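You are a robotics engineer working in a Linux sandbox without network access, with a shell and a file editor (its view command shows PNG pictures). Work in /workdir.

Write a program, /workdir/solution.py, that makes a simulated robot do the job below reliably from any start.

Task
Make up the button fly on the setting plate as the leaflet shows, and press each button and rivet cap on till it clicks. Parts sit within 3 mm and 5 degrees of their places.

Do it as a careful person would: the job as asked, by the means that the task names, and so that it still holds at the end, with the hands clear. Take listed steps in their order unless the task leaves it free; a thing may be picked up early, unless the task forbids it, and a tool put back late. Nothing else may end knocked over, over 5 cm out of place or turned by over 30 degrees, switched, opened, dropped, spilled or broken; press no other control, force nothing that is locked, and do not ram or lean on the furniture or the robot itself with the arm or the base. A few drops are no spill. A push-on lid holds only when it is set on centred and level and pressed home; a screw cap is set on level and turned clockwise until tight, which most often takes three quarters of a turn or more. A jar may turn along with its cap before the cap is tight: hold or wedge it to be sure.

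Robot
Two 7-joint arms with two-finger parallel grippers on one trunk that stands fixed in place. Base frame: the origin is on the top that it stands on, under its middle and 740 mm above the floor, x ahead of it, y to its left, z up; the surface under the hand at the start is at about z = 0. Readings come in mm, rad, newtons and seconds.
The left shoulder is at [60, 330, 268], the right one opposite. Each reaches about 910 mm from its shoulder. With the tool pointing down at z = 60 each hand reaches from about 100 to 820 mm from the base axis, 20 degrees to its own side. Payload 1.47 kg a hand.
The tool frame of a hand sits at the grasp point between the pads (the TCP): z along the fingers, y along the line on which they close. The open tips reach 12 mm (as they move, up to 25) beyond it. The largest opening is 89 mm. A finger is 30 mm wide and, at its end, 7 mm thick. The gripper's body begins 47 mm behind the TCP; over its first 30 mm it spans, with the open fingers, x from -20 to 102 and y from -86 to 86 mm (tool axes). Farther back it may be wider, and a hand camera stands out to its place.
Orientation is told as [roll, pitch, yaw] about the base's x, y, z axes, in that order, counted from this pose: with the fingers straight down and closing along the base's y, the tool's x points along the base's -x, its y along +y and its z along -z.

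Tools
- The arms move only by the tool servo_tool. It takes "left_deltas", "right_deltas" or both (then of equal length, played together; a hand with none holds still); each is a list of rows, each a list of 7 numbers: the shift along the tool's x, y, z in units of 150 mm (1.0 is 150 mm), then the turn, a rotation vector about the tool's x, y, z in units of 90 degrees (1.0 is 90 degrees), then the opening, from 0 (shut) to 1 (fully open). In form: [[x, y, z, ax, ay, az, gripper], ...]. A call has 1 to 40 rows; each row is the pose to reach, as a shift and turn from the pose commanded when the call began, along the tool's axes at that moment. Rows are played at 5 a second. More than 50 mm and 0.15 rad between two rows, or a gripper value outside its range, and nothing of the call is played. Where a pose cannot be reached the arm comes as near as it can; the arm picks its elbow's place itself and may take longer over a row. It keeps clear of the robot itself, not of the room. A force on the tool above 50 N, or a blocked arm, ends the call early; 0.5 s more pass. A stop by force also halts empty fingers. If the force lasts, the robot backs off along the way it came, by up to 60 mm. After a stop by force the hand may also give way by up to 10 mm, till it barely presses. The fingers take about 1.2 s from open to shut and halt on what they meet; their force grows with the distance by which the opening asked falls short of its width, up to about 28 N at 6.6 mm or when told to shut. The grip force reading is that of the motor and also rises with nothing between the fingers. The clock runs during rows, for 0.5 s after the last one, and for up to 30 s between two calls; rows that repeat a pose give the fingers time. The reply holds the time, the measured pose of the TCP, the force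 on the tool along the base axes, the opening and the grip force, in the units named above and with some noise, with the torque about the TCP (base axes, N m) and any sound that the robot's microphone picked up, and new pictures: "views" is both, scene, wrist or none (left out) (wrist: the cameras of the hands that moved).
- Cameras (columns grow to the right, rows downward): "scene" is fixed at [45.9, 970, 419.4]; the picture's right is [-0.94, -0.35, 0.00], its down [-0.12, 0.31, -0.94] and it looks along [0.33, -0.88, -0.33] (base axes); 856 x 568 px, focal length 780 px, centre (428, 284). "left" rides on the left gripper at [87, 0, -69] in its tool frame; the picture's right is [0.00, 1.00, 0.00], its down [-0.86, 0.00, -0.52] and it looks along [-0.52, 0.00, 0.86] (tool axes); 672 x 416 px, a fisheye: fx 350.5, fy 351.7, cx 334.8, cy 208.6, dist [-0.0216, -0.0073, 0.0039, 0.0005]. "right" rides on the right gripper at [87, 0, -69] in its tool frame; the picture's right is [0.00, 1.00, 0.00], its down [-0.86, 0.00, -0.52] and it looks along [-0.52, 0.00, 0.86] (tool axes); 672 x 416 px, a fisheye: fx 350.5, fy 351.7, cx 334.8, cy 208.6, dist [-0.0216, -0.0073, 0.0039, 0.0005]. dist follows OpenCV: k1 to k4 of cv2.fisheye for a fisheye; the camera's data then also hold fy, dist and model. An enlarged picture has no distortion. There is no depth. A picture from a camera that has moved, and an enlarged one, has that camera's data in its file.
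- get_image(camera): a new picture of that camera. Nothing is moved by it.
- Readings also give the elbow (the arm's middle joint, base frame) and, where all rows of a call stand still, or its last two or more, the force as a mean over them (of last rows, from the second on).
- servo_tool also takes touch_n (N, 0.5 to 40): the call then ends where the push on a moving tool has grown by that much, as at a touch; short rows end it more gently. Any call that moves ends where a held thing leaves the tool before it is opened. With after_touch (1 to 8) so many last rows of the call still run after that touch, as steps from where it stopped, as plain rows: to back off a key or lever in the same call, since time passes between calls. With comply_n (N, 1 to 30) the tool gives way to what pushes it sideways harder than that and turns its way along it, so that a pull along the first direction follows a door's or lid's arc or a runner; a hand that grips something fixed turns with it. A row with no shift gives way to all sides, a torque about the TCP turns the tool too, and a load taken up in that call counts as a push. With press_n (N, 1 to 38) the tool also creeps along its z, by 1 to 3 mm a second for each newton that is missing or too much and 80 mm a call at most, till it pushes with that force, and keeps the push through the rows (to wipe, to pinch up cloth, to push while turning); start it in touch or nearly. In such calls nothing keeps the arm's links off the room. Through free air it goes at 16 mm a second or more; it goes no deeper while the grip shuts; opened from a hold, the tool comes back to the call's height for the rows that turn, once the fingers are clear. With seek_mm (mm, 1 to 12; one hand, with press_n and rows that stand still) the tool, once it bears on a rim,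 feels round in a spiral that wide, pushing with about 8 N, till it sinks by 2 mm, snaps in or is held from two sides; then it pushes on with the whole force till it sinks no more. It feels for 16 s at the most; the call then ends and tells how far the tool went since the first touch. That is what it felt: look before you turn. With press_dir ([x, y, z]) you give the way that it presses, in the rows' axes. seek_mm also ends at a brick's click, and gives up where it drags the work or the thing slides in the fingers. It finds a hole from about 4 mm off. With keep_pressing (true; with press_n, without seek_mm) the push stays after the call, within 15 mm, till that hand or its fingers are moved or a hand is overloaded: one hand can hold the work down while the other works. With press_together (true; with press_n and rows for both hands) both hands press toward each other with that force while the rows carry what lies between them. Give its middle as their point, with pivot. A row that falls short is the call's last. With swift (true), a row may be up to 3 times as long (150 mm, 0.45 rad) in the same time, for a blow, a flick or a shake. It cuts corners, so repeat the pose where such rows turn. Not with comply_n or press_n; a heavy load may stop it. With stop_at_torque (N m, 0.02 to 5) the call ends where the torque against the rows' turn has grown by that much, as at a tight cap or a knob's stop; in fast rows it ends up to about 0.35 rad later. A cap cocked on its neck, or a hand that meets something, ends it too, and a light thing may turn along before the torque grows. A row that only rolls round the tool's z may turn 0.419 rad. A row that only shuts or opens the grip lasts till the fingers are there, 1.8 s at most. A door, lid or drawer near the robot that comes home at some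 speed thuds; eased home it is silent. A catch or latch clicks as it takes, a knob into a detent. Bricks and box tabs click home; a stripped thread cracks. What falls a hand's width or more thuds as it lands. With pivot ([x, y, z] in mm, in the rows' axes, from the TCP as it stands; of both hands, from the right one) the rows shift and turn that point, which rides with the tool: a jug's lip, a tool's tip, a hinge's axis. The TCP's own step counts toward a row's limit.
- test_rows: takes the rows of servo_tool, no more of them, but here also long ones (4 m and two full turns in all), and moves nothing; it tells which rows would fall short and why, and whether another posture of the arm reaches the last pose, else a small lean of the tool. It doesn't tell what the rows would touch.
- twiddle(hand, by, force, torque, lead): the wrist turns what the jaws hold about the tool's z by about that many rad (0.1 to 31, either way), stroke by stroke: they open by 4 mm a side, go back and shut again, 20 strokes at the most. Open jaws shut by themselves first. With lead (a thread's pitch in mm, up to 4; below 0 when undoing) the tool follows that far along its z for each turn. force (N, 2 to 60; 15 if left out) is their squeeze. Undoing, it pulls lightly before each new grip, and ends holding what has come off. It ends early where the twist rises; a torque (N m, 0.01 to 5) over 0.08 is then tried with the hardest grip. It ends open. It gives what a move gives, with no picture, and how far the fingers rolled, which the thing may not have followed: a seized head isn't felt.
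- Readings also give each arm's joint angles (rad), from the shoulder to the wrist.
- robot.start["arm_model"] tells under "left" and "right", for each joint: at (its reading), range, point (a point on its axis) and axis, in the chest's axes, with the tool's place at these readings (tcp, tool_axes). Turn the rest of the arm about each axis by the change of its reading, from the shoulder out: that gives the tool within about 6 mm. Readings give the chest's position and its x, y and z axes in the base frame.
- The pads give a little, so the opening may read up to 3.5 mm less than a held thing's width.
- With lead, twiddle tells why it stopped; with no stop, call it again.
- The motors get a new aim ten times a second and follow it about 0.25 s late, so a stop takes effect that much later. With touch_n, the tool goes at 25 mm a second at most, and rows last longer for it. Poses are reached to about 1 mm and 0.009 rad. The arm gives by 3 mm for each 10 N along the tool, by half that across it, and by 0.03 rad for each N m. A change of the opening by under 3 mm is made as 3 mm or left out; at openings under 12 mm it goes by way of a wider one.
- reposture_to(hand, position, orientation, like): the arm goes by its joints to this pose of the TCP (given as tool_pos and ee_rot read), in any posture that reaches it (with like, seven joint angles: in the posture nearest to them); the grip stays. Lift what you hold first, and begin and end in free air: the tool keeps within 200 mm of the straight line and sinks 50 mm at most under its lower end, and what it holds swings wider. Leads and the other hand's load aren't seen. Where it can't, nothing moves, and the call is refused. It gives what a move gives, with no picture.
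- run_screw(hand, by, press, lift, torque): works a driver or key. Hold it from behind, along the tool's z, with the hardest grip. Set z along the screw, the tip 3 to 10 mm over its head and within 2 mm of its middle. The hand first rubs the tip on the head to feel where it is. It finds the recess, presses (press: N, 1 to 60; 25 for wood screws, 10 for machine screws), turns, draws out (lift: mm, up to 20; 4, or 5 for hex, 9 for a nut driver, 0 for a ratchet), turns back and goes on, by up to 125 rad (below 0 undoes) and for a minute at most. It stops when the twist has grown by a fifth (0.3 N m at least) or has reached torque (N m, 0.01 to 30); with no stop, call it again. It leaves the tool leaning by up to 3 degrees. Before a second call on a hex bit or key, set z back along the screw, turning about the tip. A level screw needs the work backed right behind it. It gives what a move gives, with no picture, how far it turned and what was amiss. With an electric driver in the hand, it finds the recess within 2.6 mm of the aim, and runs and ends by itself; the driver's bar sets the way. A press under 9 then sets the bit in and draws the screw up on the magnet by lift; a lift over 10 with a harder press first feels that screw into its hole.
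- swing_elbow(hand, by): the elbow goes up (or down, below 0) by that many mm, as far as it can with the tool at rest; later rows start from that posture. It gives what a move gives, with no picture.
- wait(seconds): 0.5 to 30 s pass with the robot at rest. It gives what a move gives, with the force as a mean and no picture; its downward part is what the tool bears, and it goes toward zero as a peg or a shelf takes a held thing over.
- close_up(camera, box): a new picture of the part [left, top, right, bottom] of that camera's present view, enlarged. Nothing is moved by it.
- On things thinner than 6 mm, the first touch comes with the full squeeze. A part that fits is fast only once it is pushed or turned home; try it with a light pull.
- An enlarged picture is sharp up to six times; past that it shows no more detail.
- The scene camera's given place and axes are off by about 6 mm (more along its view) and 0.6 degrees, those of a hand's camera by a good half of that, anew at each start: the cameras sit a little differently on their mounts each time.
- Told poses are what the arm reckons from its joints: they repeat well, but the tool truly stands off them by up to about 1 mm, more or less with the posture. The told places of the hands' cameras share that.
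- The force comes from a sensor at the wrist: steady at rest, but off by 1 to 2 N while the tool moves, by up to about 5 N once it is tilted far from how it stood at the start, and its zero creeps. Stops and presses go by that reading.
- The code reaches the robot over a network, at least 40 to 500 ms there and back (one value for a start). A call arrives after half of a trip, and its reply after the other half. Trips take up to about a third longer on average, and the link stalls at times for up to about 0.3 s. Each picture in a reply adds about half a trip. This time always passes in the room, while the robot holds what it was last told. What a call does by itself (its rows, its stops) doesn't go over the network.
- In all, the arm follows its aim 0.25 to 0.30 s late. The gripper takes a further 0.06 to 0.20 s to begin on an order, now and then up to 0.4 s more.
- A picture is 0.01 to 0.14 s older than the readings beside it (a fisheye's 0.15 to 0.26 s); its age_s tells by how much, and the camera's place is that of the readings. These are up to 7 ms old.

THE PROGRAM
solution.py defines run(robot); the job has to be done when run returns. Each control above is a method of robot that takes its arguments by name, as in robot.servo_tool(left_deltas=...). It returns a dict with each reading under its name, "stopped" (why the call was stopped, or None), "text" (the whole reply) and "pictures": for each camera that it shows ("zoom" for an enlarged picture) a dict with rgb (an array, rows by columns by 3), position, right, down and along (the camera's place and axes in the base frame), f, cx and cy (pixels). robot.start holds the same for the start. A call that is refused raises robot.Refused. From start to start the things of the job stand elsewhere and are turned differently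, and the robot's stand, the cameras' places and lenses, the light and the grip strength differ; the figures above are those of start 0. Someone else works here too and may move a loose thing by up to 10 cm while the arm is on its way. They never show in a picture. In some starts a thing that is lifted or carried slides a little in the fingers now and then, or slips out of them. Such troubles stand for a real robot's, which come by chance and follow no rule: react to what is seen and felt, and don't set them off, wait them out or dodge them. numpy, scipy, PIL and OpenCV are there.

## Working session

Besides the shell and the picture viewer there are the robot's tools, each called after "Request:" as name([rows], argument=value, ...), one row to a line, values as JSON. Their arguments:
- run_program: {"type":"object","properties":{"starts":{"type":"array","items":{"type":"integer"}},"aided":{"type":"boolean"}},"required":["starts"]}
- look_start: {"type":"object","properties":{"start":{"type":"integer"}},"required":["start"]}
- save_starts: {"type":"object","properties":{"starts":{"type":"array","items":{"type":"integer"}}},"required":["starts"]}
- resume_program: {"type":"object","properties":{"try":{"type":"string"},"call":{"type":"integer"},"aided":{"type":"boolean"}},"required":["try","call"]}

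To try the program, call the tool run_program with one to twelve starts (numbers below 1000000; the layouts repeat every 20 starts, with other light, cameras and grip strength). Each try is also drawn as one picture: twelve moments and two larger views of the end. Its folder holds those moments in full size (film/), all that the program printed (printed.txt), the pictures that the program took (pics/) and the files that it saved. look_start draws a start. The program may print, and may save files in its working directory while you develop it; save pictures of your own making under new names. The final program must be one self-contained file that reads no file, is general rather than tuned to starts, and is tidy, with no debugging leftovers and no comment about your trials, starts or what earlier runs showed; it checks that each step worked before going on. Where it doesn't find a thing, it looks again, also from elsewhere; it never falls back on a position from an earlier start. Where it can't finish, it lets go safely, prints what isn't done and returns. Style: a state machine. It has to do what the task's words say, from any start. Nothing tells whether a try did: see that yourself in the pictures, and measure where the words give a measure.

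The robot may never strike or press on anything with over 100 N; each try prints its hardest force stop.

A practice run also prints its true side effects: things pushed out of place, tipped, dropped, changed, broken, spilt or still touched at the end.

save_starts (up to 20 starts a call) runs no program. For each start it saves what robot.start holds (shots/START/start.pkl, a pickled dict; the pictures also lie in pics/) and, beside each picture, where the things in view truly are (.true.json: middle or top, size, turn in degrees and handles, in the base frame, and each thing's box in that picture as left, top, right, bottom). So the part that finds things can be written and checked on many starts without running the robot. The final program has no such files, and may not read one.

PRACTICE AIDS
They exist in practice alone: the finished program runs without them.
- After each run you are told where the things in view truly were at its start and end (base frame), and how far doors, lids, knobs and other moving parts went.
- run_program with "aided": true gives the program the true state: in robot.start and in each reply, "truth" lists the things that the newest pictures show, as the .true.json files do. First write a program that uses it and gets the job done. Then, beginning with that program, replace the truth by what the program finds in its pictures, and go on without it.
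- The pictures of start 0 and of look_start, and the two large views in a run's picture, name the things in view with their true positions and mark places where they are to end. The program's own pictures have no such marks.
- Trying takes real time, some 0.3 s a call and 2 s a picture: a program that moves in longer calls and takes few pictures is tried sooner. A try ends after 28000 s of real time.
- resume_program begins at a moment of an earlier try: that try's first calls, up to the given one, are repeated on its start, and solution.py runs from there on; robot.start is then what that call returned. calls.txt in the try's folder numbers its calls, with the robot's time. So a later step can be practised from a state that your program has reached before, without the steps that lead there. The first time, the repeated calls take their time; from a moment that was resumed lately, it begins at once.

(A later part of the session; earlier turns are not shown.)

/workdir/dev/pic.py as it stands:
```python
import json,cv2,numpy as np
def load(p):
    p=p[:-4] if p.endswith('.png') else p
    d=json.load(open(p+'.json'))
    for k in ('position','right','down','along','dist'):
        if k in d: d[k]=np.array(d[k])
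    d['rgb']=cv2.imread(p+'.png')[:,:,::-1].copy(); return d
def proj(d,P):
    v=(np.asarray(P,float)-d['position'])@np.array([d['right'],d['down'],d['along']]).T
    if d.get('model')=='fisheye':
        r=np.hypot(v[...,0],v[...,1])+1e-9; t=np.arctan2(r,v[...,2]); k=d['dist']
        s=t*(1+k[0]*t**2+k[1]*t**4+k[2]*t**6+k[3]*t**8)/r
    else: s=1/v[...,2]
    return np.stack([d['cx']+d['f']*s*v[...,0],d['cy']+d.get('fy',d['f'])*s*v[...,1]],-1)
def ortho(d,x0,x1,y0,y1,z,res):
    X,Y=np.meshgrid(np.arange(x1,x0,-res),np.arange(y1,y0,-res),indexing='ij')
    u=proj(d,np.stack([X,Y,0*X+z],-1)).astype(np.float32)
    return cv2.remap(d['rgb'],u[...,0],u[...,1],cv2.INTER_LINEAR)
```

```bash
cd /workdir/dev; cat src/70_job.py
```

```text
# --------------------------------------------------------------------------------------------
# The job
# --------------------------------------------------------------------------------------------

SIDESTEPS = (0, 0.7, -0.7, 1.4, -1.4)  # along the pads, for a part that doesn't go in
PRESS_FORCES = (6, 12, 19, 26, 32, 37, 41, 44)
PRESS_TRAVEL = 3.2  # further down, the fingertips would bear on the denim
SETBACKS_A_SEAT = 14


class Seat:
    """Where a part belongs, in the plate's frame, and the part once it is there."""

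    def __init__(self, shape, place, height):
        self.shape, self.place, self.part = shape, shift((*place, height)), None


def leaflet_seats():
    stack = DENIM.thickness + PATCH.thickness
    return ([Seat(TACK, place, -RECESS) for place in ROW]
            + [Seat(POST, place, -RECESS) for place in PAIR]
            + [Seat(DENIM, ROW[0], DENIM.thickness), Seat(PATCH, np.mean(PAIR, axis=0), stack)]
            + [Seat(BUTTON, place, DENIM.thickness) for place in ROW]
            + [Seat(CAP, place, stack) for place in PAIR])


class Job:
    """The state machine. Each state is a method that gives the next state, or raises Setback."""

    def __init__(self, robot):
        self.arms = [Arm(robot, "right"), Arm(robot, "left")]
        self.bench = Bench(np.array([arm.chain.shoulder for arm in self.arms]))
        self.planner = Planner(self.bench, self.arms)
        self.finder = Finder(self.bench, self.planner)
        self.seats, self.uncalibrated = leaflet_seats(), list(self.arms)
        self.overview = self.seat = self.part = self.grip = self.in_hand = self.target = None
        self.last_seen, self.setbacks = None, collections.Counter()
        self.glances = self.tries = 0

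    def run(self):
        state = self.survey
        while state:
            try:
                state = state()
            except (Setback, ValueError, IndexError, TypeError, cv2.error) as setback:
                print(f"{state.__name__}: {setback}")
                state = self._unless_spent(self.recover)

    def _unless_spent(self, state):
        """Count a setback against the seat in work, and go on unless there were too many."""
        self.setbacks[self.seat] += 1
        return state if self.setbacks[self.seat] < SETBACKS_A_SEAT else self.finish

    # ---- getting ready

    def survey(self):
        """Find the plate and the mat from high up."""
        for arm in self.arms:
            arm.move(opening=0)
        for distance, side in itertools.product((490, 380), (80, 200, -40)):
            point = np.array([320.0, side, 0.0])
            arm = self.planner.look_at(point, distance, 10 * DEGREE, arms=self.arms[:1],
                                       penalty=lambda eyes, _: (point[0] - eyes[:, 0]) / 10)
            self.overview = arm, arm.shot()
            if self.finder.find_plate(*self.overview):
                return self.calibrate
        raise Setback("the setting plate is not to be seen")

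    def calibrate(self):
        """Touch the plate with one hand for its height, then look at the rings all round."""
        arm, plate = self.uncalibrated[0], self.bench.plate
        bare = apply(plate.pose, (PLATE.middle + PLATE.low) / 2 * (1, 1, 0) + finger_reach(0) * UP)
        _, pose, hover = self.planner.lowering(
            arm, shift(bare) @ turn("z", full_turn(24)) @ DOWN, arm.load, 0)
        self.planner.travel(arm, hover)
        if not arm.move((raised(pose, 4), 5), (raised(pose, -5), 0.5), touch=TOUCH):
            raise Setback("the plate is not where it was seen")
        arm.correct(UP * (pose - arm.pose)[2, 3])
        arm.move((hover, 15))
        self.finder.calibrate(arm, sets_frame=arm is self.arms[0])
        self.finder.find_plate(*self.overview)
        self.uncalibrated.remove(arm)
        self.last_seen = plate.middle
        return self.calibrate if self.uncalibrated else self.search

    def inspect(self):
        """While the plate is bare, see which recesses hold a pin and put the records right."""
        bench = self.bench
        seats = [seat for seat in self.seats if seat.shape in PINS and (seat.part or seat is self.seat)]
        if not seats or any(part.shape is DENIM for part in bench.fitted):
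            return self.search
        places = np.array([(bench.plate.pose @ seat.place)[:3, 3] for seat in seats])
        arm = self.planner.look_at((places.min(axis=0) + places.max(axis=0)) / 2, 210, 25 * DEGREE)
        for seat, place, filled in zip(seats, places, self.finder.inspect(arm, seats)):
            if filled and not seat.part:
                bench.loose = [part for part in bench.loose if length(part.pose[:3, 3] - place) > 8]
                self._fill(seat)
            elif filled is False and seat.part:
                print(f"inspect: a {seat.shape.name} has left its recess")
                bench.fitted.remove(seat.part)
                bench.loose.append(seat.part)
                seat.part = None
        return self.search

    def search(self):
        """Look for all the parts that are still needed and not known."""
        if not self.bench.leaflet:
            self.finder.find_leaflet()
        self.finder.search(self.last_seen, self._missing)
        shape = self._open_seats()[0].shape
        if not any(part.shape is shape for part in self.bench.loose):
            raise Setback(f"no {shape.name} is to be found")
        return self.choose

    def _fill(self, seat):
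        seat.part = Part(seat.shape, self.bench.plate.pose @ seat.place)
        self.bench.fitted.append(seat.part)

    def _open_seats(self):
        return [seat for seat in self.seats if seat.part is None]

    def _missing(self):
        needed = collections.Counter(seat.shape for seat in self._open_seats())
        return needed - collections.Counter(part.shape for part in self.bench.loose)

    # ---- taking a part

    def choose(self):
        """Choose the part for the next seat, the arm and the grip. What lies in the way is first."""
        self.seat, self.part, self.glances = self._open_seats()[0], None, 0
        for arm in self.arms:
            arm.clicked = False
        work = Solids(Part(DENIM, raised(self.bench.plate.pose, 9)).blocks())
        parts = ([part for part in self.bench.loose
                  if part.shape in SMALL and work.distance(part.middle) < part.shape.radius + 3]
                 or [part for part in self.bench.loose if part.shape is self.seat.shape])
        if not parts:
            return self.search
        self.grip = self._best_grip(parts)
        self.part = self.grip.part if self.grip else parts[0]
        return self.approach if self.grip and self.grip.direct else self.study

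    def _best_grip(self, parts):
        """The best grip from which a part can be fitted; else the best to set it down with."""
        shape, seat = self.seat.shape, self.bench.plate.pose @ self.seat.place
        for direct in (True, False):
            grips = [self.planner.grip(arm, part, direct) for arm in self.arms for part in parts]
            grips = [grip for grip in grips if grip]
            for grip in grips:
                if direct and grip.part.shape is shape:
                    in_hand = inverse(grip.pose) @ grip.part.pose
                    cost = self.planner.fitting(grip.arm, shape, seat, in_hand, grip.width)[0]
                    grip.direct, grip.cost = np.isfinite(cost), grip.cost + min(cost, 30)
                grip.cost += 4 * grip.arm.parked
            if grips:
                return min(grips, key=lambda grip: grip.cost)
        return None

    def _regrip(self, shows):
        """Choose the grip again, now that the part has been looked at."""
        if not shows:
            raise Setback(f"the {self.part.shape.name} is no longer where it was")
        self.grip = self._best_grip([self.part])
        if not self.grip:
            raise Setback(f"there is no way to take the {self.part.shape.name}")

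    def study(self):
        """Look at a part that can't be fitted as it lies from two sides."""
        self._regrip(self.finder.study(self.part))
        return self.approach

    def approach(self):
        """Hover over the part, look at it again, and settle the grip."""
        grip, part, arm, shape = self.grip, self.part, self.grip.arm, self.part.shape
        self.planner.travel(arm, grip.hover)
        arm.move(opening=opening_for(grip.width), hold=2)
        view = self.finder.look(arm, apply(part.pose, shape.cloud), 12, without=part)
        self._regrip(self.finder.refit(part, view))
        self.glances += 1
        if part.shape is not shape:
            return self.retry
        change = inverse(grip.hover) @ self.grip.hover
        if self.grip.arm is arm and length(change[:3, 3]) < 15 and np.trace(change) > 3.9:
            return self.pick
        if self.glances > 2:
            self.planner.travel(self.grip.arm, self.grip.hover)
            return self.pick
        return self.approach

    def pick(self):
        """Come down round the part, shut the fingers on it and lift it."""
        grip, part, arm = self.grip, self.part, self.grip.arm
        self.planner.tried.append(grip.pose)
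        arm.move((grip.hover, 5), (grip.pose @ shift(-4 * UP), 4), (grip.pose, 1),
                 opening=opening_for(grip.width), touch=3)
        if length((arm.pose - grip.pose)[:3, 3]) > 2:
            raise Setback(f"the fingers met something beside the {part.shape.name}")
        arm.move(opening=0 if part.shape in SMALL else grip.width - 7)
        if not self._holding():
            raise Setback(f"the fingers read {arm.width} mm on the {part.shape.name}")
        miss = (inverse(arm.pose) @ grip.pose)[:3, 3] * (1, 0, 1)  # the pads centre it
        self._carry(shift(miss) @ inverse(grip.pose) @ part.pose)
        self.bench.loose.remove(part)
        self.last_seen, self.tries = part.middle, 0
        self._lift(arm)
        self._confirm_hold()
        return self.carry if grip.direct else self.set_down

    def _holding(self):
        return abs(self.grip.arm.width - self.grip.width) < 1.2 + 0.03 * self.grip.width

    def _confirm_hold(self):
        if not self._holding():
            raise Setback(f"the {self.part.shape.name} has left the fingers")
        self.last_seen = self.grip.arm.pose[:3, 3]

    def _carry(self, in_hand):
        """Note how the part sits in the hand, or with None that the hand is empty."""
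        self.in_hand = in_hand
        held = in_hand is not None
        self.grip.arm.load = apply(in_hand, self.part.shape.cloud) if held else np.zeros((0, 3))

    @staticmethod
    def _lift(arm):
        rise = HOVER - lowest(arm.aim, np.vstack([arm.load, finger_points(arm.width, arm.width)]))
        if rise > 4:
            arm.move((raised(arm.aim, 4), 2), (raised(arm.aim, rise), 10))

    def _let_go(self):
        """Open the fingers round the part, which becomes a loose one again, and lift them."""
        arm, part = self.grip.arm, self.part
        part.pose, part.views = arm.pose @ self.in_hand, []
        self.bench.loose.append(part)
        self._carry(None)
        widest = 2 * part.shape.radius + 3 if part.shape in SMALL else 0
        arm.move(opening=max(opening_for(self.grip.width), widest))
        self._lift(arm)

    def set_down(self):
        """Stand the part on a free spot, to take it again better."""
        arm, shape = self.grip.arm, self.part.shape
        cost, pose, hover = self.planner.setting_down(arm, shape, self.in_hand)
        if not np.isfinite(cost):
            raise Setback(f"there is no free spot for the {shape.name}")
        self.planner.travel(arm, hover)
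        self._confirm_hold()
        arm.move((raised(pose, 4), 5), (raised(pose, -4), 0.6), touch=TOUCH)
        self._let_go()
        if shape in SMALL:
            foot = self.part.middle * (1, 1, 0)
            self.part.pose = shift(foot + UP * self.bench.level_at(foot))
        return self.retry

    def retry(self):
        self.part = None
        return self._unless_spent(self.inspect)

    # ---- fitting it

    def carry(self):
        """Take the part over its seat."""
        arm, shape = self.grip.arm, self.part.shape
        self.target = self.bench.plate.pose @ self.seat.place
        cost, _, hover = self.planner.fitting(arm, shape, self.target, self.in_hand, arm.width)
        if not np.isfinite(cost):
            return self.set_down
        self.planner.travel(arm, hover)
        self._confirm_hold()
        return self.align

    def _fitted_pose(self):
        """The tool's pose, nearest to its present one, that has the part in its seat."""
        yaw = yaw_of(inverse(self.target) @ self.grip.arm.aim @ self.in_hand)
        if self.part.shape not in SMALL:
            yaw = np.pi * round(yaw / np.pi)
        return self.target @ turn("z", yaw) @ inverse(self.in_hand)

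    def align(self):
        """From close over the seat, see a pin's recess, or how another part sits in the fingers."""
        arm, shape = self.grip.arm, self.part.shape
        arm.move((raised(self._fitted_pose(), 22 if shape in SMALL else 48), 8), hold=2)
        self._confirm_hold()
        view = self.finder.look(arm, np.vstack([apply(arm.pose, arm.load),
                                                apply(self.target, shape.cloud)]), 10)
        if shape in PINS:
            view.screens.blocks += Part(shape, arm.pose @ self.in_hand).blocks()
            recess = self.finder.recess_in(view, self.seat)
            self.target = self.target if recess is None else recess
        else:
            seen = self.finder.held_in(view, arm, shape, self.in_hand)
            slide = shift(apply(seen, shape.middle) - apply(self.in_hand, shape.middle))
            self._carry(slide @ self.in_hand if shape in SMALL else seen)
        return self.lower

    def lower(self):
        """Come down till the part touches, and judge by the height whether it went in."""
        arm, shape = self.grip.arm, self.part.shape
        pose = self._fitted_pose() @ shift((SIDESTEPS[self.tries], 0, 0))
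        clear, step = (RECESS + 1.5, 0.4) if shape in PINS else (12, 0.8)
        arm.descend(pose, (clear + 8, clear + 4, clear), step)
        self._confirm_hold()
        gap = (arm.pose - pose)[2, 3]
        if shape in (BUTTON, CAP) and gap < 4.6:
            return self.press
        if gap < (0.9 + 0.3 * bool(self.tries) if shape in PINS else 4):
            self._let_go()
            return self.check
        self.tries += 1
        if self.tries == len(SIDESTEPS):
            raise Setback(f"the {shape.name} stops {gap:.1f} mm above its seat")
        return self.align

    def _push(self):
        """Push harder step by step till it clicks, steering against the arm's give."""
        arm, start = self.grip.arm, self.grip.arm.pose
        give, drift, lean = 0.35, np.zeros(3), np.zeros(3)  # each for a newton of push
        for force in PRESS_FORCES:
            if arm.clicked or (start - arm.pose)[2, 3] > PRESS_TRAVEL:
                break
            sunk = raised(start, (arm.pose - start)[2, 3])
            aim = nudged(sunk, -force * (give * UP + drift), -force * lean, sunk[:3, 3])
            arm.move((aim, 1), hold=2, trim=0)
            push = max(arm.force[2], 4)
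            way = (arm.pose - aim)[:3, 3]
            give = np.clip(way[2] / push, 0.2, 0.8)
            drift = (way - 0.2 * arm.force) * (1, 1, 0) / (push + 2)
            lean = rotation_between(aim, arm.pose) * (1, 1, 0) / (push + 2)
        arm.move((raised(start, (arm.pose - start)[2, 3] + 0.3), 3), trim=0)

    def press(self):
        """Press the button or cap home as it is held."""
        self._push()
        self._let_go()
        return self.tick_off if self.grip.arm.clicked else self.press_on_top

    def press_on_top(self):
        """Press with the shut fingertips, for a part that slides between the pads."""
        arm, shape = self.grip.arm, self.part.shape
        top = (shift(self.target[:3, 3] + (shape.height + finger_reach(0)) * UP)
               @ turn("z", yaw_of(arm.aim @ DOWN)) @ DOWN)
        arm.move(opening=0)
        if arm.move((raised(top, 7), 4), (raised(top, -1.5), 0.5), touch=TOUCH):
            self._push()
        self._lift(arm)
        if not arm.clicked:
            raise Setback(f"the {shape.name} did not click")
        return self.tick_off

    def check(self):
        """See that the part sits in its seat."""
        if self.finder.inspect(self.grip.arm, [self.seat], self.part)[0]:
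            return self.tick_off
        print(f"check: the {self.part.shape.name} does not sit right")
        return self.retry

    def tick_off(self):
        self.bench.loose.remove(self.part)
        self._fill(self.seat)
        self.part, seats = None, self._open_seats()
        if not seats:
            return self.finish
        return self.inspect if seats[0].shape is DENIM else self.choose

    # ---- when something went wrong, and the end

    def recover(self):
        """Lift the hands clear, and forget what is no longer sure."""
        for arm in self.arms:
            arm.rest()
        fast = self.part and self.part.shape in (BUTTON, CAP) and any(a.clicked for a in self.arms)
        if self.in_hand is not None:
            if fast:
                self._let_go()
            elif self._holding():
                self._lift(self.grip.arm)
                return self.set_down
            else:
                self._carry(None)
                self.last_seen = (self.last_seen + self.grip.arm.pose[:3, 3]) / 2
        for arm in self.arms:
            if arm.width > arm.opening + 1:
                arm.move(opening=min(arm.width + 8, FULL_OPENING))
            self._lift(arm)
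        if fast:
            return self.tick_off
        if self.part in self.bench.loose:
            self.bench.loose.remove(self.part)
            self.last_seen = self.part.middle
        self.part = None
        return self.survey if self.uncalibrated else self.inspect

    def finish(self):
        """Put down what is still held, take the hands away, and tell what is left undone."""
        with contextlib.suppress(Setback):
            if self.in_hand is not None:
                arm = self.grip.arm
                arm.move((raised(arm.aim, -min(lowest(arm.aim, arm.load) + 3, 150)), 4), touch=TOUCH)
                self._let_go()
        for arm in self.arms:
            with contextlib.suppress(Setback):
                self._lift(arm)
                self.planner.park(arm)
        undone = collections.Counter(seat.shape.name for seat in self._open_seats())
        print("Not fitted: " + ", ".join(f"{count} x {name}" for name, count in undone.items())
              if undone else "The button fly is made up.")


def run(robot):
    Job(robot).run()
```

```bash
cd /workdir/dev; cat src/60_find.py; cat src/90_debug.py
```

```text
# --------------------------------------------------------------------------------------------
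# Finding things
# --------------------------------------------------------------------------------------------

LEVEL = (30, 30, 0.02, 1e-4, 1e-4, 0.2)  # slack of a thing known to lie level at its height
SLIDING = (3, 3, 0.02, 1e-4, 1e-4, 1e-4)
FREE = (5, 5, 5, 0.3, 0.3, 0.3)
# How clearly a part must show: where it is expected, near there, and at first sight.
FAINT, FAIR, PLAIN = 0.42, 0.62, 0.68


class Finder:
    """Looks for the things on the table and keeps the bench up to date."""

    def __init__(self, bench, planner):
        self.bench, self.planner = bench, planner
        self.searches = 0

    def look(self, arm, points=None, margin=0.0, without=None):
        return arm.view(arm.shot(points, margin), self.bench.supports(without).blocks)

    def find_plate(self, arm, shot):
        """Find the plate and the mat under it in a picture from high up."""
        view = arm.view(shot, self.bench.fixed)
        below = view.eye + view.camera[:3, 2] * (PLATE_TOP - view.eye[2]) / view.camera[2, 2] / 2
        below[2] = PLATE_TOP
        plate = fit(PLATE, guess_holed(PLATE, below, 300, view), [view], LEVEL, 2)
        pose = plate.pose @ shift(PLATE.middle - PLATE.thickness * UP)
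        for axis in np.eye(3)[[0, 1, 0]]:
            pose = clearest(MAT, pose @ shift(np.outer(spread(90, 1), axis)), view)
        mat = fit(MAT, pose, [view], LEVEL, 1.5)
        if min(plate.share, mat.share) < 0.35:
            return False
        self.bench.plate = self.bench.plate or Part(PLATE, plate.pose)
        self.bench.mat = Part(MAT, mat.pose)
        return True

    def find_leaflet(self):
        """Find the leaflet's stand, which leans back behind the mat."""
        edge = self.bench.mat.pose @ shift((MAT.high[0], 0, 2 - MAT.thickness))
        slope = turn("y", -LEAFLET_SLOPE)
        sideways = shift(grid([0], spread(120, 1))[0])
        forward = shift(grid(spread(10, 1), 0)) @ turn("z", spread(5, 0.5) * DEGREE)
        for slant in (28, 36, 20):
            view = self.look(self.planner.look_at(apply(edge, (30, 0, 0)), 500, slant * DEGREE,
                                                  lambda eyes, _: eyes[:, 0] / 2))
            matches = []
            for pose in edge @ shift(grid((25, 45, 65, 85), 0)[:, 0]):
                for moves in (sideways, forward.reshape(-1, 4, 4)) * 2:
                    pose = clearest(LEAFLET, pose @ moves @ slope, view) @ inverse(slope)
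                matches.append(fit(LEAFLET, pose @ slope, [view], LEVEL, 1.5))
            if stoutest(matches).share > FAINT:
                self.bench.leaflet = Part(LEAFLET, stoutest(matches).pose)
                return
        raise Setback("the leaflet is not to be seen")

    def _sight_fingertips(self, arm):
        """The camera's ray to the end of the shut fingers; it is zero if they don't show well."""
        view = View(arm.shot(apply(arm.pose @ TIP_FACE, FINGERTIPS.middle), 26)[0], arm.told_mount,
                    Solids([]))
        poses = TIP_FACE @ shift(grid(spread(18, 0.5), spread(14, 0.5)).reshape(-1, 3))
        match = fit(FINGERTIPS, clearest(FINGERTIPS, poses, view), [view],
                    (9, 9, 9, 0.01, 0.01, 0.01), 1.5)
        return unit(apply(inverse(view.camera), match.pose[:3, 3])) * (match.share > FAIR)

    def calibrate(self, arm, sets_frame):
        """Find how the camera sits on the hand: from the fingertips, which hover over the plate,
        and from views of the plate's rings all round."""
        plate, sightings, tip_ray = self.bench.plate, [], self._sight_fingertips(arm)
        rings = apply(plate.pose, PLATE.holes)
        middle = (rings.min(axis=0) + rings.max(axis=0)) / 2
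        rolls = np.linspace(2.3, -2.3, 5) * np.sign(arm.joints[6])
        for roll, distance, aside in zip(rolls, (220, 330, 220, 330, 220), (0, -110, 0, 90, 0)):
            self.planner.look_at(middle + aside * plate.pose[:3, 1], distance, 15 * DEGREE, arms=[arm],
                                 penalty=lambda _, joints: 3 * abs(joints[:, 6] - roll))
            shot = arm.shot(rings, 22)
            view = arm.view(shot, [])
            match = fit(PLATE, guess_holed(PLATE, middle, 120, view), [view], FREE, 1.5)
            if match.share > 0.6:
                seen = view.sees(apply(match.pose, PLATE.holes))
                rays = apply(inverse(view.camera) @ match.pose, PLATE.holes[seen])
                sightings.append((shift(arm.bias) @ shot[1], PLATE.holes[seen], unit(rays)))
        if len(sightings) < 4:
            raise Setback(f"the {arm.side} camera does not make out the plate's rings")

        def poses(errors):
            return (nudged(arm.told_mount, errors[:3], errors[3:6] / 200, arm.told_mount[:3, 3]),
                    nudged(plate.pose, np.append(errors[6:8], 0), UP * errors[8] / 200, middle))

        def misses(errors):
            mount, pose = poses(errors)
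            return np.concatenate(
                [np.cross(apply(inverse(tool @ mount) @ pose, holes), rays).ravel()
                 for tool, holes, rays in sightings]
                + [3 * np.cross(apply(inverse(mount), TIP_FACE[:3, 3]), tip_ray), errors[:6] / 30])

        solution = least_squares(misses, np.zeros(9), loss="soft_l1", f_scale=0.3)
        arm.mount, pose = poses(solution.x)
        if sets_frame:
            plate.pose = pose
        else:
            arm.correct(-np.append(solution.x[6:8], 0))

    def _merit(self, match):
        """A small part's evidence, with a premium for standing upright on something."""
        supports = self.bench.supports()
        sunk = max(0, -supports.distance(apply(match.pose, match.shape.cloud)).min() - 1.5)
        level = self.bench.level_at(match.pose[:3, 3] + 1.5 * circle(4))
        standing = tilt_of(match.pose) < 6 * DEGREE and abs(match.pose[2, 3] - level).min() < 2
        return match.evidence + 5 * standing - 3 * sunk

    def identify(self, point, views, metal, axis=UP):
        """The small part that best explains what shows at this point of the last view, where one
        with this axis is expected. The match's share is how clearly it shows."""
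        self._trim_mat(point, views[-1])
        sight = (views[-1].eye - point) / (views[-1].eye - point)[2]
        levels = np.unique(self.bench.level_at(point + grid(spread(24, 8), spread(24, 8))))
        places = [(point + sight * (level + 5 - point[2]), level) for level in levels]
        places = [(place, level) for place, level in places
                  if level in self.bench.level_at(place + 6 * circle(8))] or places
        best = max((fit(shape, pose, views, (3, 3, 0.5, 0.2, 0.2, 0.2), 0.6, slips=slips)
                    for shape in SMALL if shape.metal == metal for place, level in places
                    for axes in ([UP, axis], directions(250))
                    for pose, slips in guess_turned(shape, axes, place, views, level)),
                   key=self._merit)
        best = self._rested(best, views[-1])
        best.share = clarity(best.shape, best.pose, views[-1])
        rings = apply(self.bench.plate.pose, PLATE.holes)
        if best.shape in PINS and length(rings - best.pose[:3, 3]).min() < 10:
            best.share = clarity(SHAFTS[best.shape], best.pose, views[-1])  # a recess mimics a head
        return best

    def _rested(self, match, view):
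        """Slide a part along the line of sight till it rests on the surface under it."""
        shape, pose, tilt = match.shape, match.pose, tilt_of(match.pose)
        cloud, middle = apply(pose, shape.cloud), apply(pose, shape.middle)
        foot = cloud[cloud[:, 2].argmin()]
        if min(tilt, np.pi - tilt) < 5 * DEGREE:
            foot, pose = middle, shift(middle) @ along(UP * np.sign(1 - tilt)) @ shift(-shape.middle)
        rises = self.bench.level_at(foot + 2 * circle(4)) - lowest(pose, shape.cloud)
        rise, sight = rises[abs(rises).argmin()], view.eye - middle
        if abs(rise) > 3:
            return match
        return fit(shape, shift(sight * rise / sight[2]) @ pose, [view], SLIDING, 0.4)

    def identify_flat(self, shape, point, view):
        """The pose of the denim or the patch that best explains what shows round this point."""
        sight = (view.eye - point) / (view.eye - point)[2]
        ticks = spread(shape.radius / 2, 6)
        places = [point + sight * (level + shape.thickness - point[2]) for level in
                  {REST_TOPS[shape], *self.bench.level_at(point + grid(ticks, ticks)).ravel()}]
        level = stoutest(fit(shape, guess_holed(shape, place, shape.radius + 15, view), [view], LEVEL, 3)
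                         for place in places)
        aslant = fit(shape, level.pose, [view], FREE, 3)
        return aslant if aslant.share > level.share + 0.15 else level

    def refit(self, part, view, least=FAINT):
        """Bring the part's pose up to date with a new view. Tells whether it shows there."""
        sights = [unit(old.eye - part.middle) @ unit(view.eye - part.middle) for old in part.views]
        views = [part.views[np.argmin(sights)], view] if part.views else [view]
        if part.shape in SMALL:
            match = self.identify(part.middle, views, part.shape.metal, part.pose[:3, 2])
            if length(match.middle - part.middle) > 4:  # if it was moved, the older view is void
                least, fresh = FAIR, self.identify(match.middle, [view], part.shape.metal)
                if fresh.evidence > match.evidence + 5:
                    match, views, least = fresh, [view], PLAIN
        else:
            match = self.identify_flat(part.shape, part.middle, view)
        if match.share > least:
            part.shape, part.pose, part.views = match.shape, match.pose, views
        return match.share > least

    def _trim_mat(self, point, view):
        """Where the mat's edge is close by, take its place from the same view as the part's."""
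        mat = self.bench.mat
        beyond = (abs(apply(inverse(mat.pose), point)) - MAT.high)[:2]
        for k in np.flatnonzero((abs(beyond) < 28) & (beyond.max() < 28)):
            poses = mat.pose @ shift(np.outer(spread(6, 1.5), np.eye(3)[k]))
            match = fit_among(MAT, poses, view, 1e-4 + np.eye(6)[k], 0.7, mat.pose[:3, :3])
            mat.pose = match.pose if match.share > 0.38 else mat.pose

    def look_anew(self, part, views):
        """A view of a part from a side other than in these views."""
        point, radius = part.middle, part.shape.radius

        def penalty(eyes, _):
            return sum(12 * np.maximum(0, 0.55 - length(unit(eyes - point) - unit(view.eye - point)))
                       for view in views)

        arm = self.planner.look_at(point, 180 + radius, 27 * DEGREE, penalty)
        return self.look(arm, point, radius + 14, without=part)

    def study(self, part, least=FAINT):
        """Look at a part from another side. Tells whether it shows there."""
        return self.refit(part, self.look_anew(part, part.views[-1:]), least)

    def recess_in(self, view, seat):
        """A pin's seat as this view shows it by the plate's rings, or None if they don't show."""
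        offsets = np.vstack([np.zeros(3), 1.2 * circle(6), 2.3 * circle(12)])
        match = fit_among(PLATE, shift(offsets) @ self.bench.plate.pose, view, SLIDING, 0.5)
        return match.pose @ seat.place if match.share > 0.5 else None

    @staticmethod
    def held_in(view, arm, shape, in_hand):
        """How a part sits between the pads, along which it may have slid; a flat one may sag."""
        sag, capture = (0.01, 0.5) if shape in SMALL else (0.2, 1.5)
        match = fit_among(shape, arm.pose @ shift(grid(spread(5, 1), 0)[:, 0]) @ in_hand, view,
                          (1, 0.3, 0.05, 0.01, sag, 0.02), capture, arm.pose[:3, :3])
        return inverse(arm.pose) @ match.pose if match.share > FAINT else in_hand

    def is_seated(self, view, seat):
        """Whether a part shows in its seat, or None if the seat is covered up.
        A pin must not stand cocked on the recess's rim."""
        shape = seat.shape
        if shape not in PINS:
            pose = self.bench.plate.pose @ seat.place
            match = fit(shape, pose, [view], (3, 3, 2, 0.03, 0.03, 0.03), 1.5)
            misses = length(apply(match.pose, shape.holes) - apply(pose, shape.holes))
            return bool(match.share > 0.45 and misses.max() < 3)
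        pose, cock = self.recess_in(view, seat), np.arcsin(RECESS / 2 / shape.radius)
        if pose is None:
            return None
        cocked = pose @ turn("z", full_turn(8)) @ shift((1.3, 0, RECESS / 2)) @ turn("y", -cock)
        seated, *rivals = (fit(SHAFTS[shape], guess, [view], (0.2, 0.2, *SLIDING[2:]), 0.4)
                           for guess in (pose, *cocked))
        return bool(seated.share > max(0.4, *(rival.share - 0.03 for rival in rivals))
                    and length((seated.pose - pose)[:3, 3]) < 0.8)

    def inspect(self, arm, seats, part=None):
        """Whether each seat is filled, as this arm sees it or else at a second look."""
        places = [Part(seat.shape, self.bench.plate.pose @ seat.place) for seat in seats]
        views = [self.look(arm, apply(place.pose, place.shape.cloud), 10, part) for place in places]
        return [self.is_seated(view, seat) or self.is_seated(self.look_anew(part or place, [view]), seat)
                for seat, place, view in zip(seats, places, views)]

    def _scan(self, arm, wanted):
        """Add the new parts in a picture to the bench; gives the view and the doubtful parts."""
        bench, wide = self.bench, self.look(arm)
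        ticks = spread(wide.eye[2] + 30, 1)
        points = apply(shift(wide.eye * (1, 1, 0)) @ turn("z", yaw_of(bench.mat.pose)),
                       grid(ticks, ticks, 10))
        for shape in (DENIM, PATCH):
            for point in find_swatches(wide, points, shape):
                if shape in wanted():
                    view = self.look(arm, point, shape.radius + 20)
                    match = self.identify_flat(shape, point, view)
                    if match.share > FAINT and view.sees(apply(match.pose, shape.holes)).mean() > 0.7:
                        bench.add(Part(shape, match.pose, [view]))
        close_ups, doubtful = [], []
        for point in self._new_spots(wide, points):
            if len(doubtful) > 5 or not set(SMALL) & set(wanted()):
                break
            shown = [view for view in close_ups if view.frames(point, 16 / view.grain(point))]
            view = shown[0] if shown else self.look(arm, point, 30)
            close_ups.append(view)
            match = self.identify(point, [view], metal_at(view, point))
            part = Part(match.shape, match.pose, [view])
            if match.share < PLAIN:
                doubtful.append((match.share, part))
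            elif part.shape in wanted() and self._is_new(part):
                bench.add(part)
        return wide, doubtful

    def _new_spots(self, view, points):
        """The spots in a view that no known part explains, likeliest first. Those on patterned
        things come last, and count only once a part can have been dropped there."""
        bench, spots = self.bench, []
        known = [part.middle for part in bench.loose if part.shape in SMALL]
        known += [part.middle for part in bench.fitted if part.shape in (BUTTON, CAP)]
        flats = [part for part in bench.loose + bench.fitted if part.shape not in SMALL]
        patterned = Solids(bench.rests + [block for part in flats + [
            bench.leaflet, Part(DENIM, bench.plate.pose)] for block in part.blocks()])
        for strength, point in find_spots(view, points):
            if not view.frames(point, 12) or length((point - view.eye)[:2]) > view.eye[2]:
                continue
            point = bench.hit(view.eye, point)
            if patterned.distance(point) < 6.5:
                strength *= 0.3 * (self.searches > 1)
            if (strength and view.sees(point) and point[0] > 0
                    and Solids(bench.bounds + bench.stand).distance(point) > 6.5
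                    and all(length(np.cross(point - k, unit(view.eye - k))) > 9 for k in known)):
                spots.append((strength, point))
        return [point for _, point in sorted(spots, key=lambda spot: -spot[0])]

    def _is_new(self, part):
        """Whether a small part is none of those that are known."""
        rivals = self.bench.loose + [old for old in self.bench.fitted if old.shape is part.shape]
        return all(length(part.middle - old.middle) > 8 for old in rivals if old.shape in SMALL)

    def search(self, near, wanted):
        """Look over the table, beginning near a point, till no shape is `wanted()` any more."""
        left_end = apply(self.bench.mat.pose, MAT.corners)[:, 1].max()
        cells = grid(np.arange(50, 600, 20), np.arange(-410, left_end, 20), 12).reshape(-1, 3)
        cells = cells[~self.bench.supports().hide(cells + FAR * UP, cells + 20 * UP)]
        cells[:, 2] = self.bench.level_at(cells) + 5
        untried, target, doubtful = np.ones(len(cells), bool), np.append(near[:2], 25), []
        slant = (6, 20, 12)[self.searches % 3] * DEGREE
        self.searches += 1
        for count in range(1, 15):
            if not wanted() or not untried.any():
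                return
            with contextlib.suppress(NoWay):
                wide, more = self._scan(self.planner.look_at(target, 300, slant), wanted)
                unseen = ~wide.sees(cells, 20) | (length((cells - wide.eye)[:, :2]) > 0.8 * wide.eye[2])
                cells, untried, doubtful = cells[unseen], untried[unseen], doubtful + more
            untried &= length(cells - target) > 70
            if count % 4 == 0 or not untried.any():
                self._settle(doubtful, wanted)
            if untried.any():
                gains = (length(cells[:, None] - cells) < 130).sum(axis=1) * untried
                target = cells[(gains / (150 + length(cells - near)) ** 2).argmax()]

    def _settle(self, doubtful, wanted):
        """Take a closer look at the likeliest of the doubtful parts, and drop them all."""
        doubtful.sort(key=lambda doubt: -doubt[0])
        likeliest = (part for share, part in doubtful if share > FAINT and self._is_new(part)
                     and any(shape.metal == part.shape.metal for shape in SMALL if shape in wanted()))
        for part in itertools.islice(likeliest, 4):
            with contextlib.suppress(NoWay):
                if self.study(part, FAIR) and part.shape in wanted() and self._is_new(part):
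                    self.bench.add(part)
        doubtful.clear()




# ---------------- development only ----------------
import pickle, time, traceback
np.set_printoptions(suppress=True, precision=2, linewidth=250)
_S = {'job': None, 'n': 0, 'clock': 0, 't0': time.time()}
def _log(*a):
    with open('log.txt', 'a') as f: print('%6.1f' % _S['clock'], *a, file=f)
def _plain(x):
    if isinstance(x, View): return ('View', x.n)
    if isinstance(x, (Turned, Flat)): return ('Shape', x.name)
    if isinstance(x, Block): return ('Block', x.to_own, x.half, x.rounding)
    if isinstance(x, Part): return ('Part', x.shape.name, x.pose, [v.n for v in x.views])
    if isinstance(x, Match): return ('Match', x.shape.name, x.pose, x.share, x.evidence)
    if isinstance(x, Seat): return ('Seat', x.shape.name, x.place)
    if isinstance(x, Arm): return ('Arm', {k: v for k, v in vars(x).items() if k not in ('robot', 'chain', 'lens')})
    if isinstance(x, (list, tuple)): return [_plain(y) for y in x]
    if isinstance(x, dict) or callable(x) or np.size(x) > 9999: return None
    return x
def _short(x):
    if isinstance(x, View): return 'v%d' % x.n
    if isinstance(x, (Turned, Flat)): return x.name
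    if isinstance(x, Seat): return 'seat'
    if isinstance(x, Arm): return x.side
    if isinstance(x, Grip): return 'grip(%s %s direct=%s w=%s cost=%.1f lean=%.0f inhand=%s)' % (x.arm.side, _short(x.part), x.direct, x.width, x.cost, tilt_of(x.pose @ DOWN) / DEGREE, _short(inverse(x.pose) @ x.part.pose))
    if isinstance(x, (Part, Match)): return '%s%s/%.0f' % (x.shape.name, apply(x.pose, x.shape.middle), tilt_of(x.pose) / DEGREE) + (' s=%.2f e=%.0f' % (x.share, x.evidence) if isinstance(x, Match) else '')
    if isinstance(x, (list, tuple)): return '[' + ' '.join(_short(y) for y in x) + ']'
    if isinstance(x, np.ndarray) and x.shape == (4, 4): return '%s z%s' % (x[:3, 3], np.array2string(x[:3, 2], precision=3))
    if isinstance(x, dict) or callable(x) or np.size(x) > 99: return '.'
    return str(x)
def _trace(cls, name):
    raw = cls.__dict__[name]; static = isinstance(raw, staticmethod); f = getattr(cls, name)
    def g(*a, **k):
        args = a if static else a[1:]
        b = _S['job'].bench
        rec = [name, _plain(args), {key: _plain(v) for key, v in vars(b).items()}]
        text = _short(args); t = time.time()
        r = f(*a, **k)
        _log('    ', name, text, '->', _short(r), '(%.1fs)' % (time.time() - t))
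        with open('events.pkl', 'ab') as o: pickle.dump(rec + [None if isinstance(r, Grip) else _plain(r)], o)
        return r
    setattr(cls, name, staticmethod(g) if static else g)
for _n in ('identify', 'identify_flat', 'recess_in', 'held_in', 'is_seated', 'refit', 'find_plate', 'find_leaflet', '_sight_fingertips', '_scan', '_new_spots'): _trace(Finder, _n)
_trace(Job, '_best_grip')
_vi = View.__init__
def _view_init(self, picture, camera, screens):
    _vi(self, picture, camera, screens); _S['n'] += 1; self.n = _S['n']
    with open('views.pkl', 'ab') as o: pickle.dump((self.n, {k: v for k, v in picture.items() if k != 'rgb'}, camera, _plain(screens.blocks)), o)
View.__init__ = _view_init
_ac = Arm._call
def _call(self, control, **k):
    try: r = _ac(self, control, **k)
    except Setback as e: _log('        REFUSED', self.side, self.joints, np.array(k.get('like', 0)), np.array(k.get('position', 0)), e); raise
    _S['calls'] = _S.get('calls', 0) + 1
    if 'clock' in r and self.side + '_tool_pos' in r:
        _S['clock'] = r['clock']; s = self.side + '_'
        _log('        #%d' % _S['calls'], control[:6], self.side, np.array(r[s + 'tool_pos']) + self.bias, 'rot', r[s + 'ee_rot'], 'F', r[s + 'contact_force'], 'w', r[s + 'width'], (r['stopped'] or '')[:110],
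             *[l for l in r['text'].splitlines() if 'heard' in l], *(['q', np.array(r[s + 'joint angles']), 'dq %.2f' % abs(np.array(k['like']) - r[s + 'joint angles']).max()] if 'like' in k else []))
    return r
Arm._call = _call
_am = Arm.move
def _move(self, *legs, **k):
    if legs and (k.get('touch') or k.get('trim') == 0): _log('          aim', legs[-1][0][:3, 3], Rotation.from_matrix((legs[-1][0] @ DOWN)[:3, :3]).as_euler('xyz').round(3).tolist())
    return _am(self, *legs, **k)
Arm.move = _move
_ls = least_squares
def least_squares(f, x, **k):
    s = _ls(f, x, **k); _log('     BA', s.x, 'rms %.3f max %.2f n %d' % (np.sqrt((s.fun ** 2).mean() * 1.5), abs(s.fun).max(), len(s.fun))); return s
def _state(name):
    f = getattr(Job, name)
    def g(self):
        _log(name.upper(), 'real %.0f' % (time.time() - _S['t0']))
        try: return f(self)
        except Setback as e: _log('  SETBACK', name, e); raise
        except Exception: _log(traceback.format_exc()); raise
    g.__name__ = name; setattr(Job, name, g)
for _n in [n for n in vars(Job) if not n.startswith('_') and n != 'run']: _state(_n)
def run(robot):
    _S['job'] = job = Job(robot)
    pickle.dump({k: v for k, v in robot.start.items()}, open('start.pkl', 'wb'))
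    job.run()
    print('clock %.0f real %.0f views %d' % (_S['clock'], time.time() - _S['t0'], _S['n']))
```

```bash
cd /workdir/dev; cat replay.py ed.py env.py; cat t_plan.py; ls /workdir; ls /workdir/*/ | head -60
```

```text
exec(open('/workdir/dev/env.py').read())
SH={s.name:s for s in (*SMALL,PLATE,DENIM,PATCH,MAT,LEAFLET,FINGERTIPS)}
def loadall(p):
    out=[]
    with open(p,'rb') as f:
        while True:
            try: out.append(pickle.load(f))
            except EOFError: return out
class Run:
    def __init__(s,d):
        s.d=d=glob.glob('/workdir/runs/'+d)[0]; s.start=int(d.split('start')[1].split('_')[0]); s.V={v[0]:v for v in loadall(d+'/views.pkl')}; s.E=loadall(d+'/events.pkl')
        s.pics=[(f[:-5],json.load(open(f))) for f in sorted(glob.glob(d+'/pics/*.json')) if 'true' not in f]
    def file(s,n):
        m=s.V[n][1]; key=lambda j:np.r_[j['position'],j['f'],j['cx'],j['cy'],100*np.array(j['along'])]
        return min(s.pics,key=lambda p:abs(key(p[1])-key(m)).sum())[0]
    @functools.lru_cache(maxsize=6)
    def view(s,n):
        _,m,cam,scr=s.V[n]; d=dict(m); d['rgb']=cv2.imread(s.file(n)+'.png')[:,:,::-1].copy()
        v=View(d,cam,Solids(s.obj(scr))); v.rgb=d['rgb']; v.n=n; v.picture=d; return v
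    def obj(s,x):
        if isinstance(x,list): return [s.obj(y) for y in x]
        if not isinstance(x,tuple): return x
        k=x[0]
        if k=='View': return s.view(x[1])
        if k=='Shape': return SH[x[1]]
        if k=='Block': b=Block.__new__(Block); b.to_own,b.half,b.rounding=x[1:]; return b
        if k=='Part': p=Part(SH[x[1]],x[2]); p.vn=x[3]; return p
        if k=='Match': return Match(SH[x[1]],*x[2:])
        if k=='Seat': q=Seat(SH[x[1]],(0,0),0); q.place=x[2]; return q
        if k=='Arm': a=Arm.__new__(Arm); vars(a).update(x[1]); return a
    def bench(s,e):
        b=Bench(np.array([[60,330,268],[60,-330,268.]])); vars(b).update({k:s.obj(v) for k,v in e[2].items() if k not in('fixed','bounds','stand')}); return b
    def events(s,name): return [e for e in s.E if e[0]==name]
    def truth(s,point):
        t=min([t for t in things(s.start) if t['name'] in NAMES],key=lambda t:length((np.array(t['centre'])-point)[:2]))
        return t,length((np.array(t['centre'])-point)[:2])
def short(m): return 'None' if m is None else '%s%s/%.0f s=%.2f e=%.0f'%(m.shape.name,apply(m.pose,m.shape.middle).round(1),tilt_of(m.pose)/DEGREE,m.share,m.evidence)
def label(im,t,y=14): cv2.putText(im,t,(2,y),0,0.45,(0,0,0),3,16); cv2.putText(im,t,(2,y),0,0.45,(0,255,255),1,16); return im
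def tile(im,t,S=480):
    s=S/max(im.shape); im=cv2.resize(im,None,fx=s,fy=s,interpolation=cv2.INTER_AREA)
    c=np.zeros((S,S,3),np.uint8); c[:im.shape[0],:im.shape[1]]=im[:S,:S]; return label(c,t)
def sub(f,a,b):
    p='/workdir/dev/src/'+f; s=open(p).read(); assert s.count(a)==1,(f,a,s.count(a)); open(p,'w').write(s.replace(a,b))
def between(f,a,b,new):
    "replace from the start of a up to (not including) b"
    p='/workdir/dev/src/'+f; s=open(p).read(); assert s.count(a)==1,(f,a,s.count(a)); i=s.index(a); j=s.index(b,i+1) if b else len(s); open(p,'w').write(s[:i]+new+s[j:])
import sys,pickle,time,glob,json,os; sys.path.insert(0,'/workdir/dev')
for f in sorted(glob.glob('/workdir/dev/src/[0-7]*.py')): exec(compile(open(f).read(),f,'exec'))
from pic import load; from mont import mont; from truth import things
np.set_printoptions(suppress=True,precision=2,linewidth=200)
class No:
    blocks=[]
    def hide(s,e,p): return np.zeros(p.shape[:-1],bool)
def paint(im,v,shape,pose,col=(0,255,0)):
    P,t,w=shape.outline(pose,v.eye)
    for u in v.pixels(P[v.sees(P)]): cv2.circle(im,tuple((u*16).astype(int).tolist()),14,col,-1,16,4)
    return im
def draw(v,shape,pose,size=280):
    im=paint(v.rgb[:,:,::-1].copy(),v,shape,pose)
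    return cv2.getRectSubPix(im,(size,size),tuple(v.pixels(apply(pose,shape.middle)))) if size else im
NAMES={'button tack':TACK,'rivet post':POST,'jeans button':BUTTON,'rivet cap':CAP,'leather patch':PATCH,'denim fly piece':DENIM}
def corner(s):
    p=[t for t in things(s) if t['name']=='leather patch'][0]['centre']; return np.array([p[0]-94,p[1]+271.4,21])
exec(open('/workdir/dev/env.py').read())
class Fake:
    class Refused(Exception): pass
    def __init__(s,n): s.start=pickle.load(open(f'/workdir/shots/{n}/start.pkl','rb'))
def swing(arm,goal,joints):
    arm.parked=False; arm.pose=arm.aim=goal; arm.joints=joints; arm.n=getattr(arm,'n',0)+1
Arm.swing=swing; Arm.rest=lambda s:None
def world(n):
    job=Job(Fake(n)); b=job.bench; c=corner(n)
    b.plate=Part(PLATE,shift(c)); b.mat=Part(MAT,shift(c+(-6,-73,-12))); b.leaflet=Part(LEAFLET,shift(c+(168,-85,-19))@turn('y',-LEAFLET_SLOPE))
    for t in things(n):
        sh=NAMES.get(t['name'])
        if sh is DENIM: b.add(Part(sh,shift(c+(78.5,219,6))))
        elif sh is PATCH: b.add(Part(sh,shift(c+(94,-271.4,3))@turn('z',np.pi/2)))
        elif sh:
            p=shift(t['centre'])@turn('z',t['yaw']*DEGREE)@turn('y',t['tilt']*DEGREE)@shift(-sh.middle)
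            low=lowest(p,sh.cloud); b.add(Part(sh,raised(p,(9 if low>5 else 0)-low)))
    for a in job.arms: a.width=a.opening=0
    return job
if __name__=='__main__':
  for n in map(int,sys.argv[1:]):
    job=world(n); P=job.planner; b=job.bench; t0=time.time()
    print('start',n,[a.pose[:3,3].round().tolist() for a in job.arms])
    pt=np.array([320.,80,0])
    a=P.look_at(pt,490,10*DEGREE,arms=job.arms[:1],penalty=lambda eyes,_:(pt[0]-eyes[:,0])/10)
    print('  overview eye',(a.pose@a.mount)[:3,3],[x.n for x in job.arms])
    line=[]
    for seat in job.seats:
        job.seat=seat; t=time.time(); parts=[p for p in b.loose if p.shape is seat.shape]
        if not parts: line.append('none'); continue
        for rep in range(3):
            g=job._best_grip(parts)
            if not g: line.append('NOGRIP %s %s'%(seat.shape.name,[p.middle.round().tolist() for p in parts])); break
            try:
                n0=sum(x.n for x in job.arms); a=g.arm
                P.travel(a,g.hover); a.width=g.width; ih=inverse(g.pose)@g.part.pose; a.load=apply(ih,seat.shape.cloud); b.loose.remove(g.part)
                if g.direct: c,pose,hover=P.fitting(a,seat.shape,b.plate.pose@seat.place,ih,g.width)
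                else: c,pose,hover=P.setting_down(a,seat.shape,ih)
                P.travel(a,hover); a.load=np.zeros((0,3))
            except Setback as e: line.append('SETBACK %s %s'%(e,g.part.middle)); a.load=np.zeros((0,3)); break
            line.append('%s%s%s %.0f/%.0f/%d'%(seat.shape.name[-3:],a.side[0].upper(),'' if g.direct else '*%d>%d'%(tilt_of(g.part.pose)/DEGREE,tilt_of(pose@ih)/DEGREE),g.cost,c,sum(x.n for x in job.arms)-n0))
            if g.direct: g.part.pose=b.plate.pose@seat.place; b.fitted.append(g.part); break
            end=pose@ih; m=apply(end,seat.shape.middle)*(1,1,0); m[2]=b.level_at(m)
            if tilt_of(end)<seat.shape.steady: g.part.pose=shift(m)
            else:
                q=shift(m)@turn('y',{TACK:118,POST:110,BUTTON:53,CAP:90}[seat.shape]*DEGREE); g.part.pose=raised(q,m[2]-lowest(q,seat.shape.cloud))
            b.loose.append(g.part); parts=[g.part]
    print('  ',', '.join(line),' %.0fs'%(time.time()-t0))
__pycache__
dev
pics
runs
shots
solution.py
start0
/workdir/__pycache__/:
solution.cpython-313.pyc

/workdir/dev/:
ba.py
base.py
build.sh
cal11.pkl
cal4.pkl
e1.py
e2.py
e3.py
e4.py
e5.py
e6.py
e7.py
ed.py
env.py
kin.py
m1.png
m2.png
m3.png
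mont.py
obs.pkl
pic.py
prof.py
replay.py
sph.py
src
src_007
src_008
src_010b
t_cal.py
t_cal2.py
t_cal3.py
t_fing.py
t_flat.py
t_furn.py
t_h.py
t_h2.py
t_h3.py
t_hall.py
t_hand.py
t_ids.py
t_leaf.py
t_low.py
t_low2.py
t_mat.py
t_plan.py
t_press.py
t_prof.py
t_rect.py
t_ref.py
t_ref2.py
t_ref3.py
t_reid.py
t_ring.py
t_route.py
t_sd.py
t_seat.py
```

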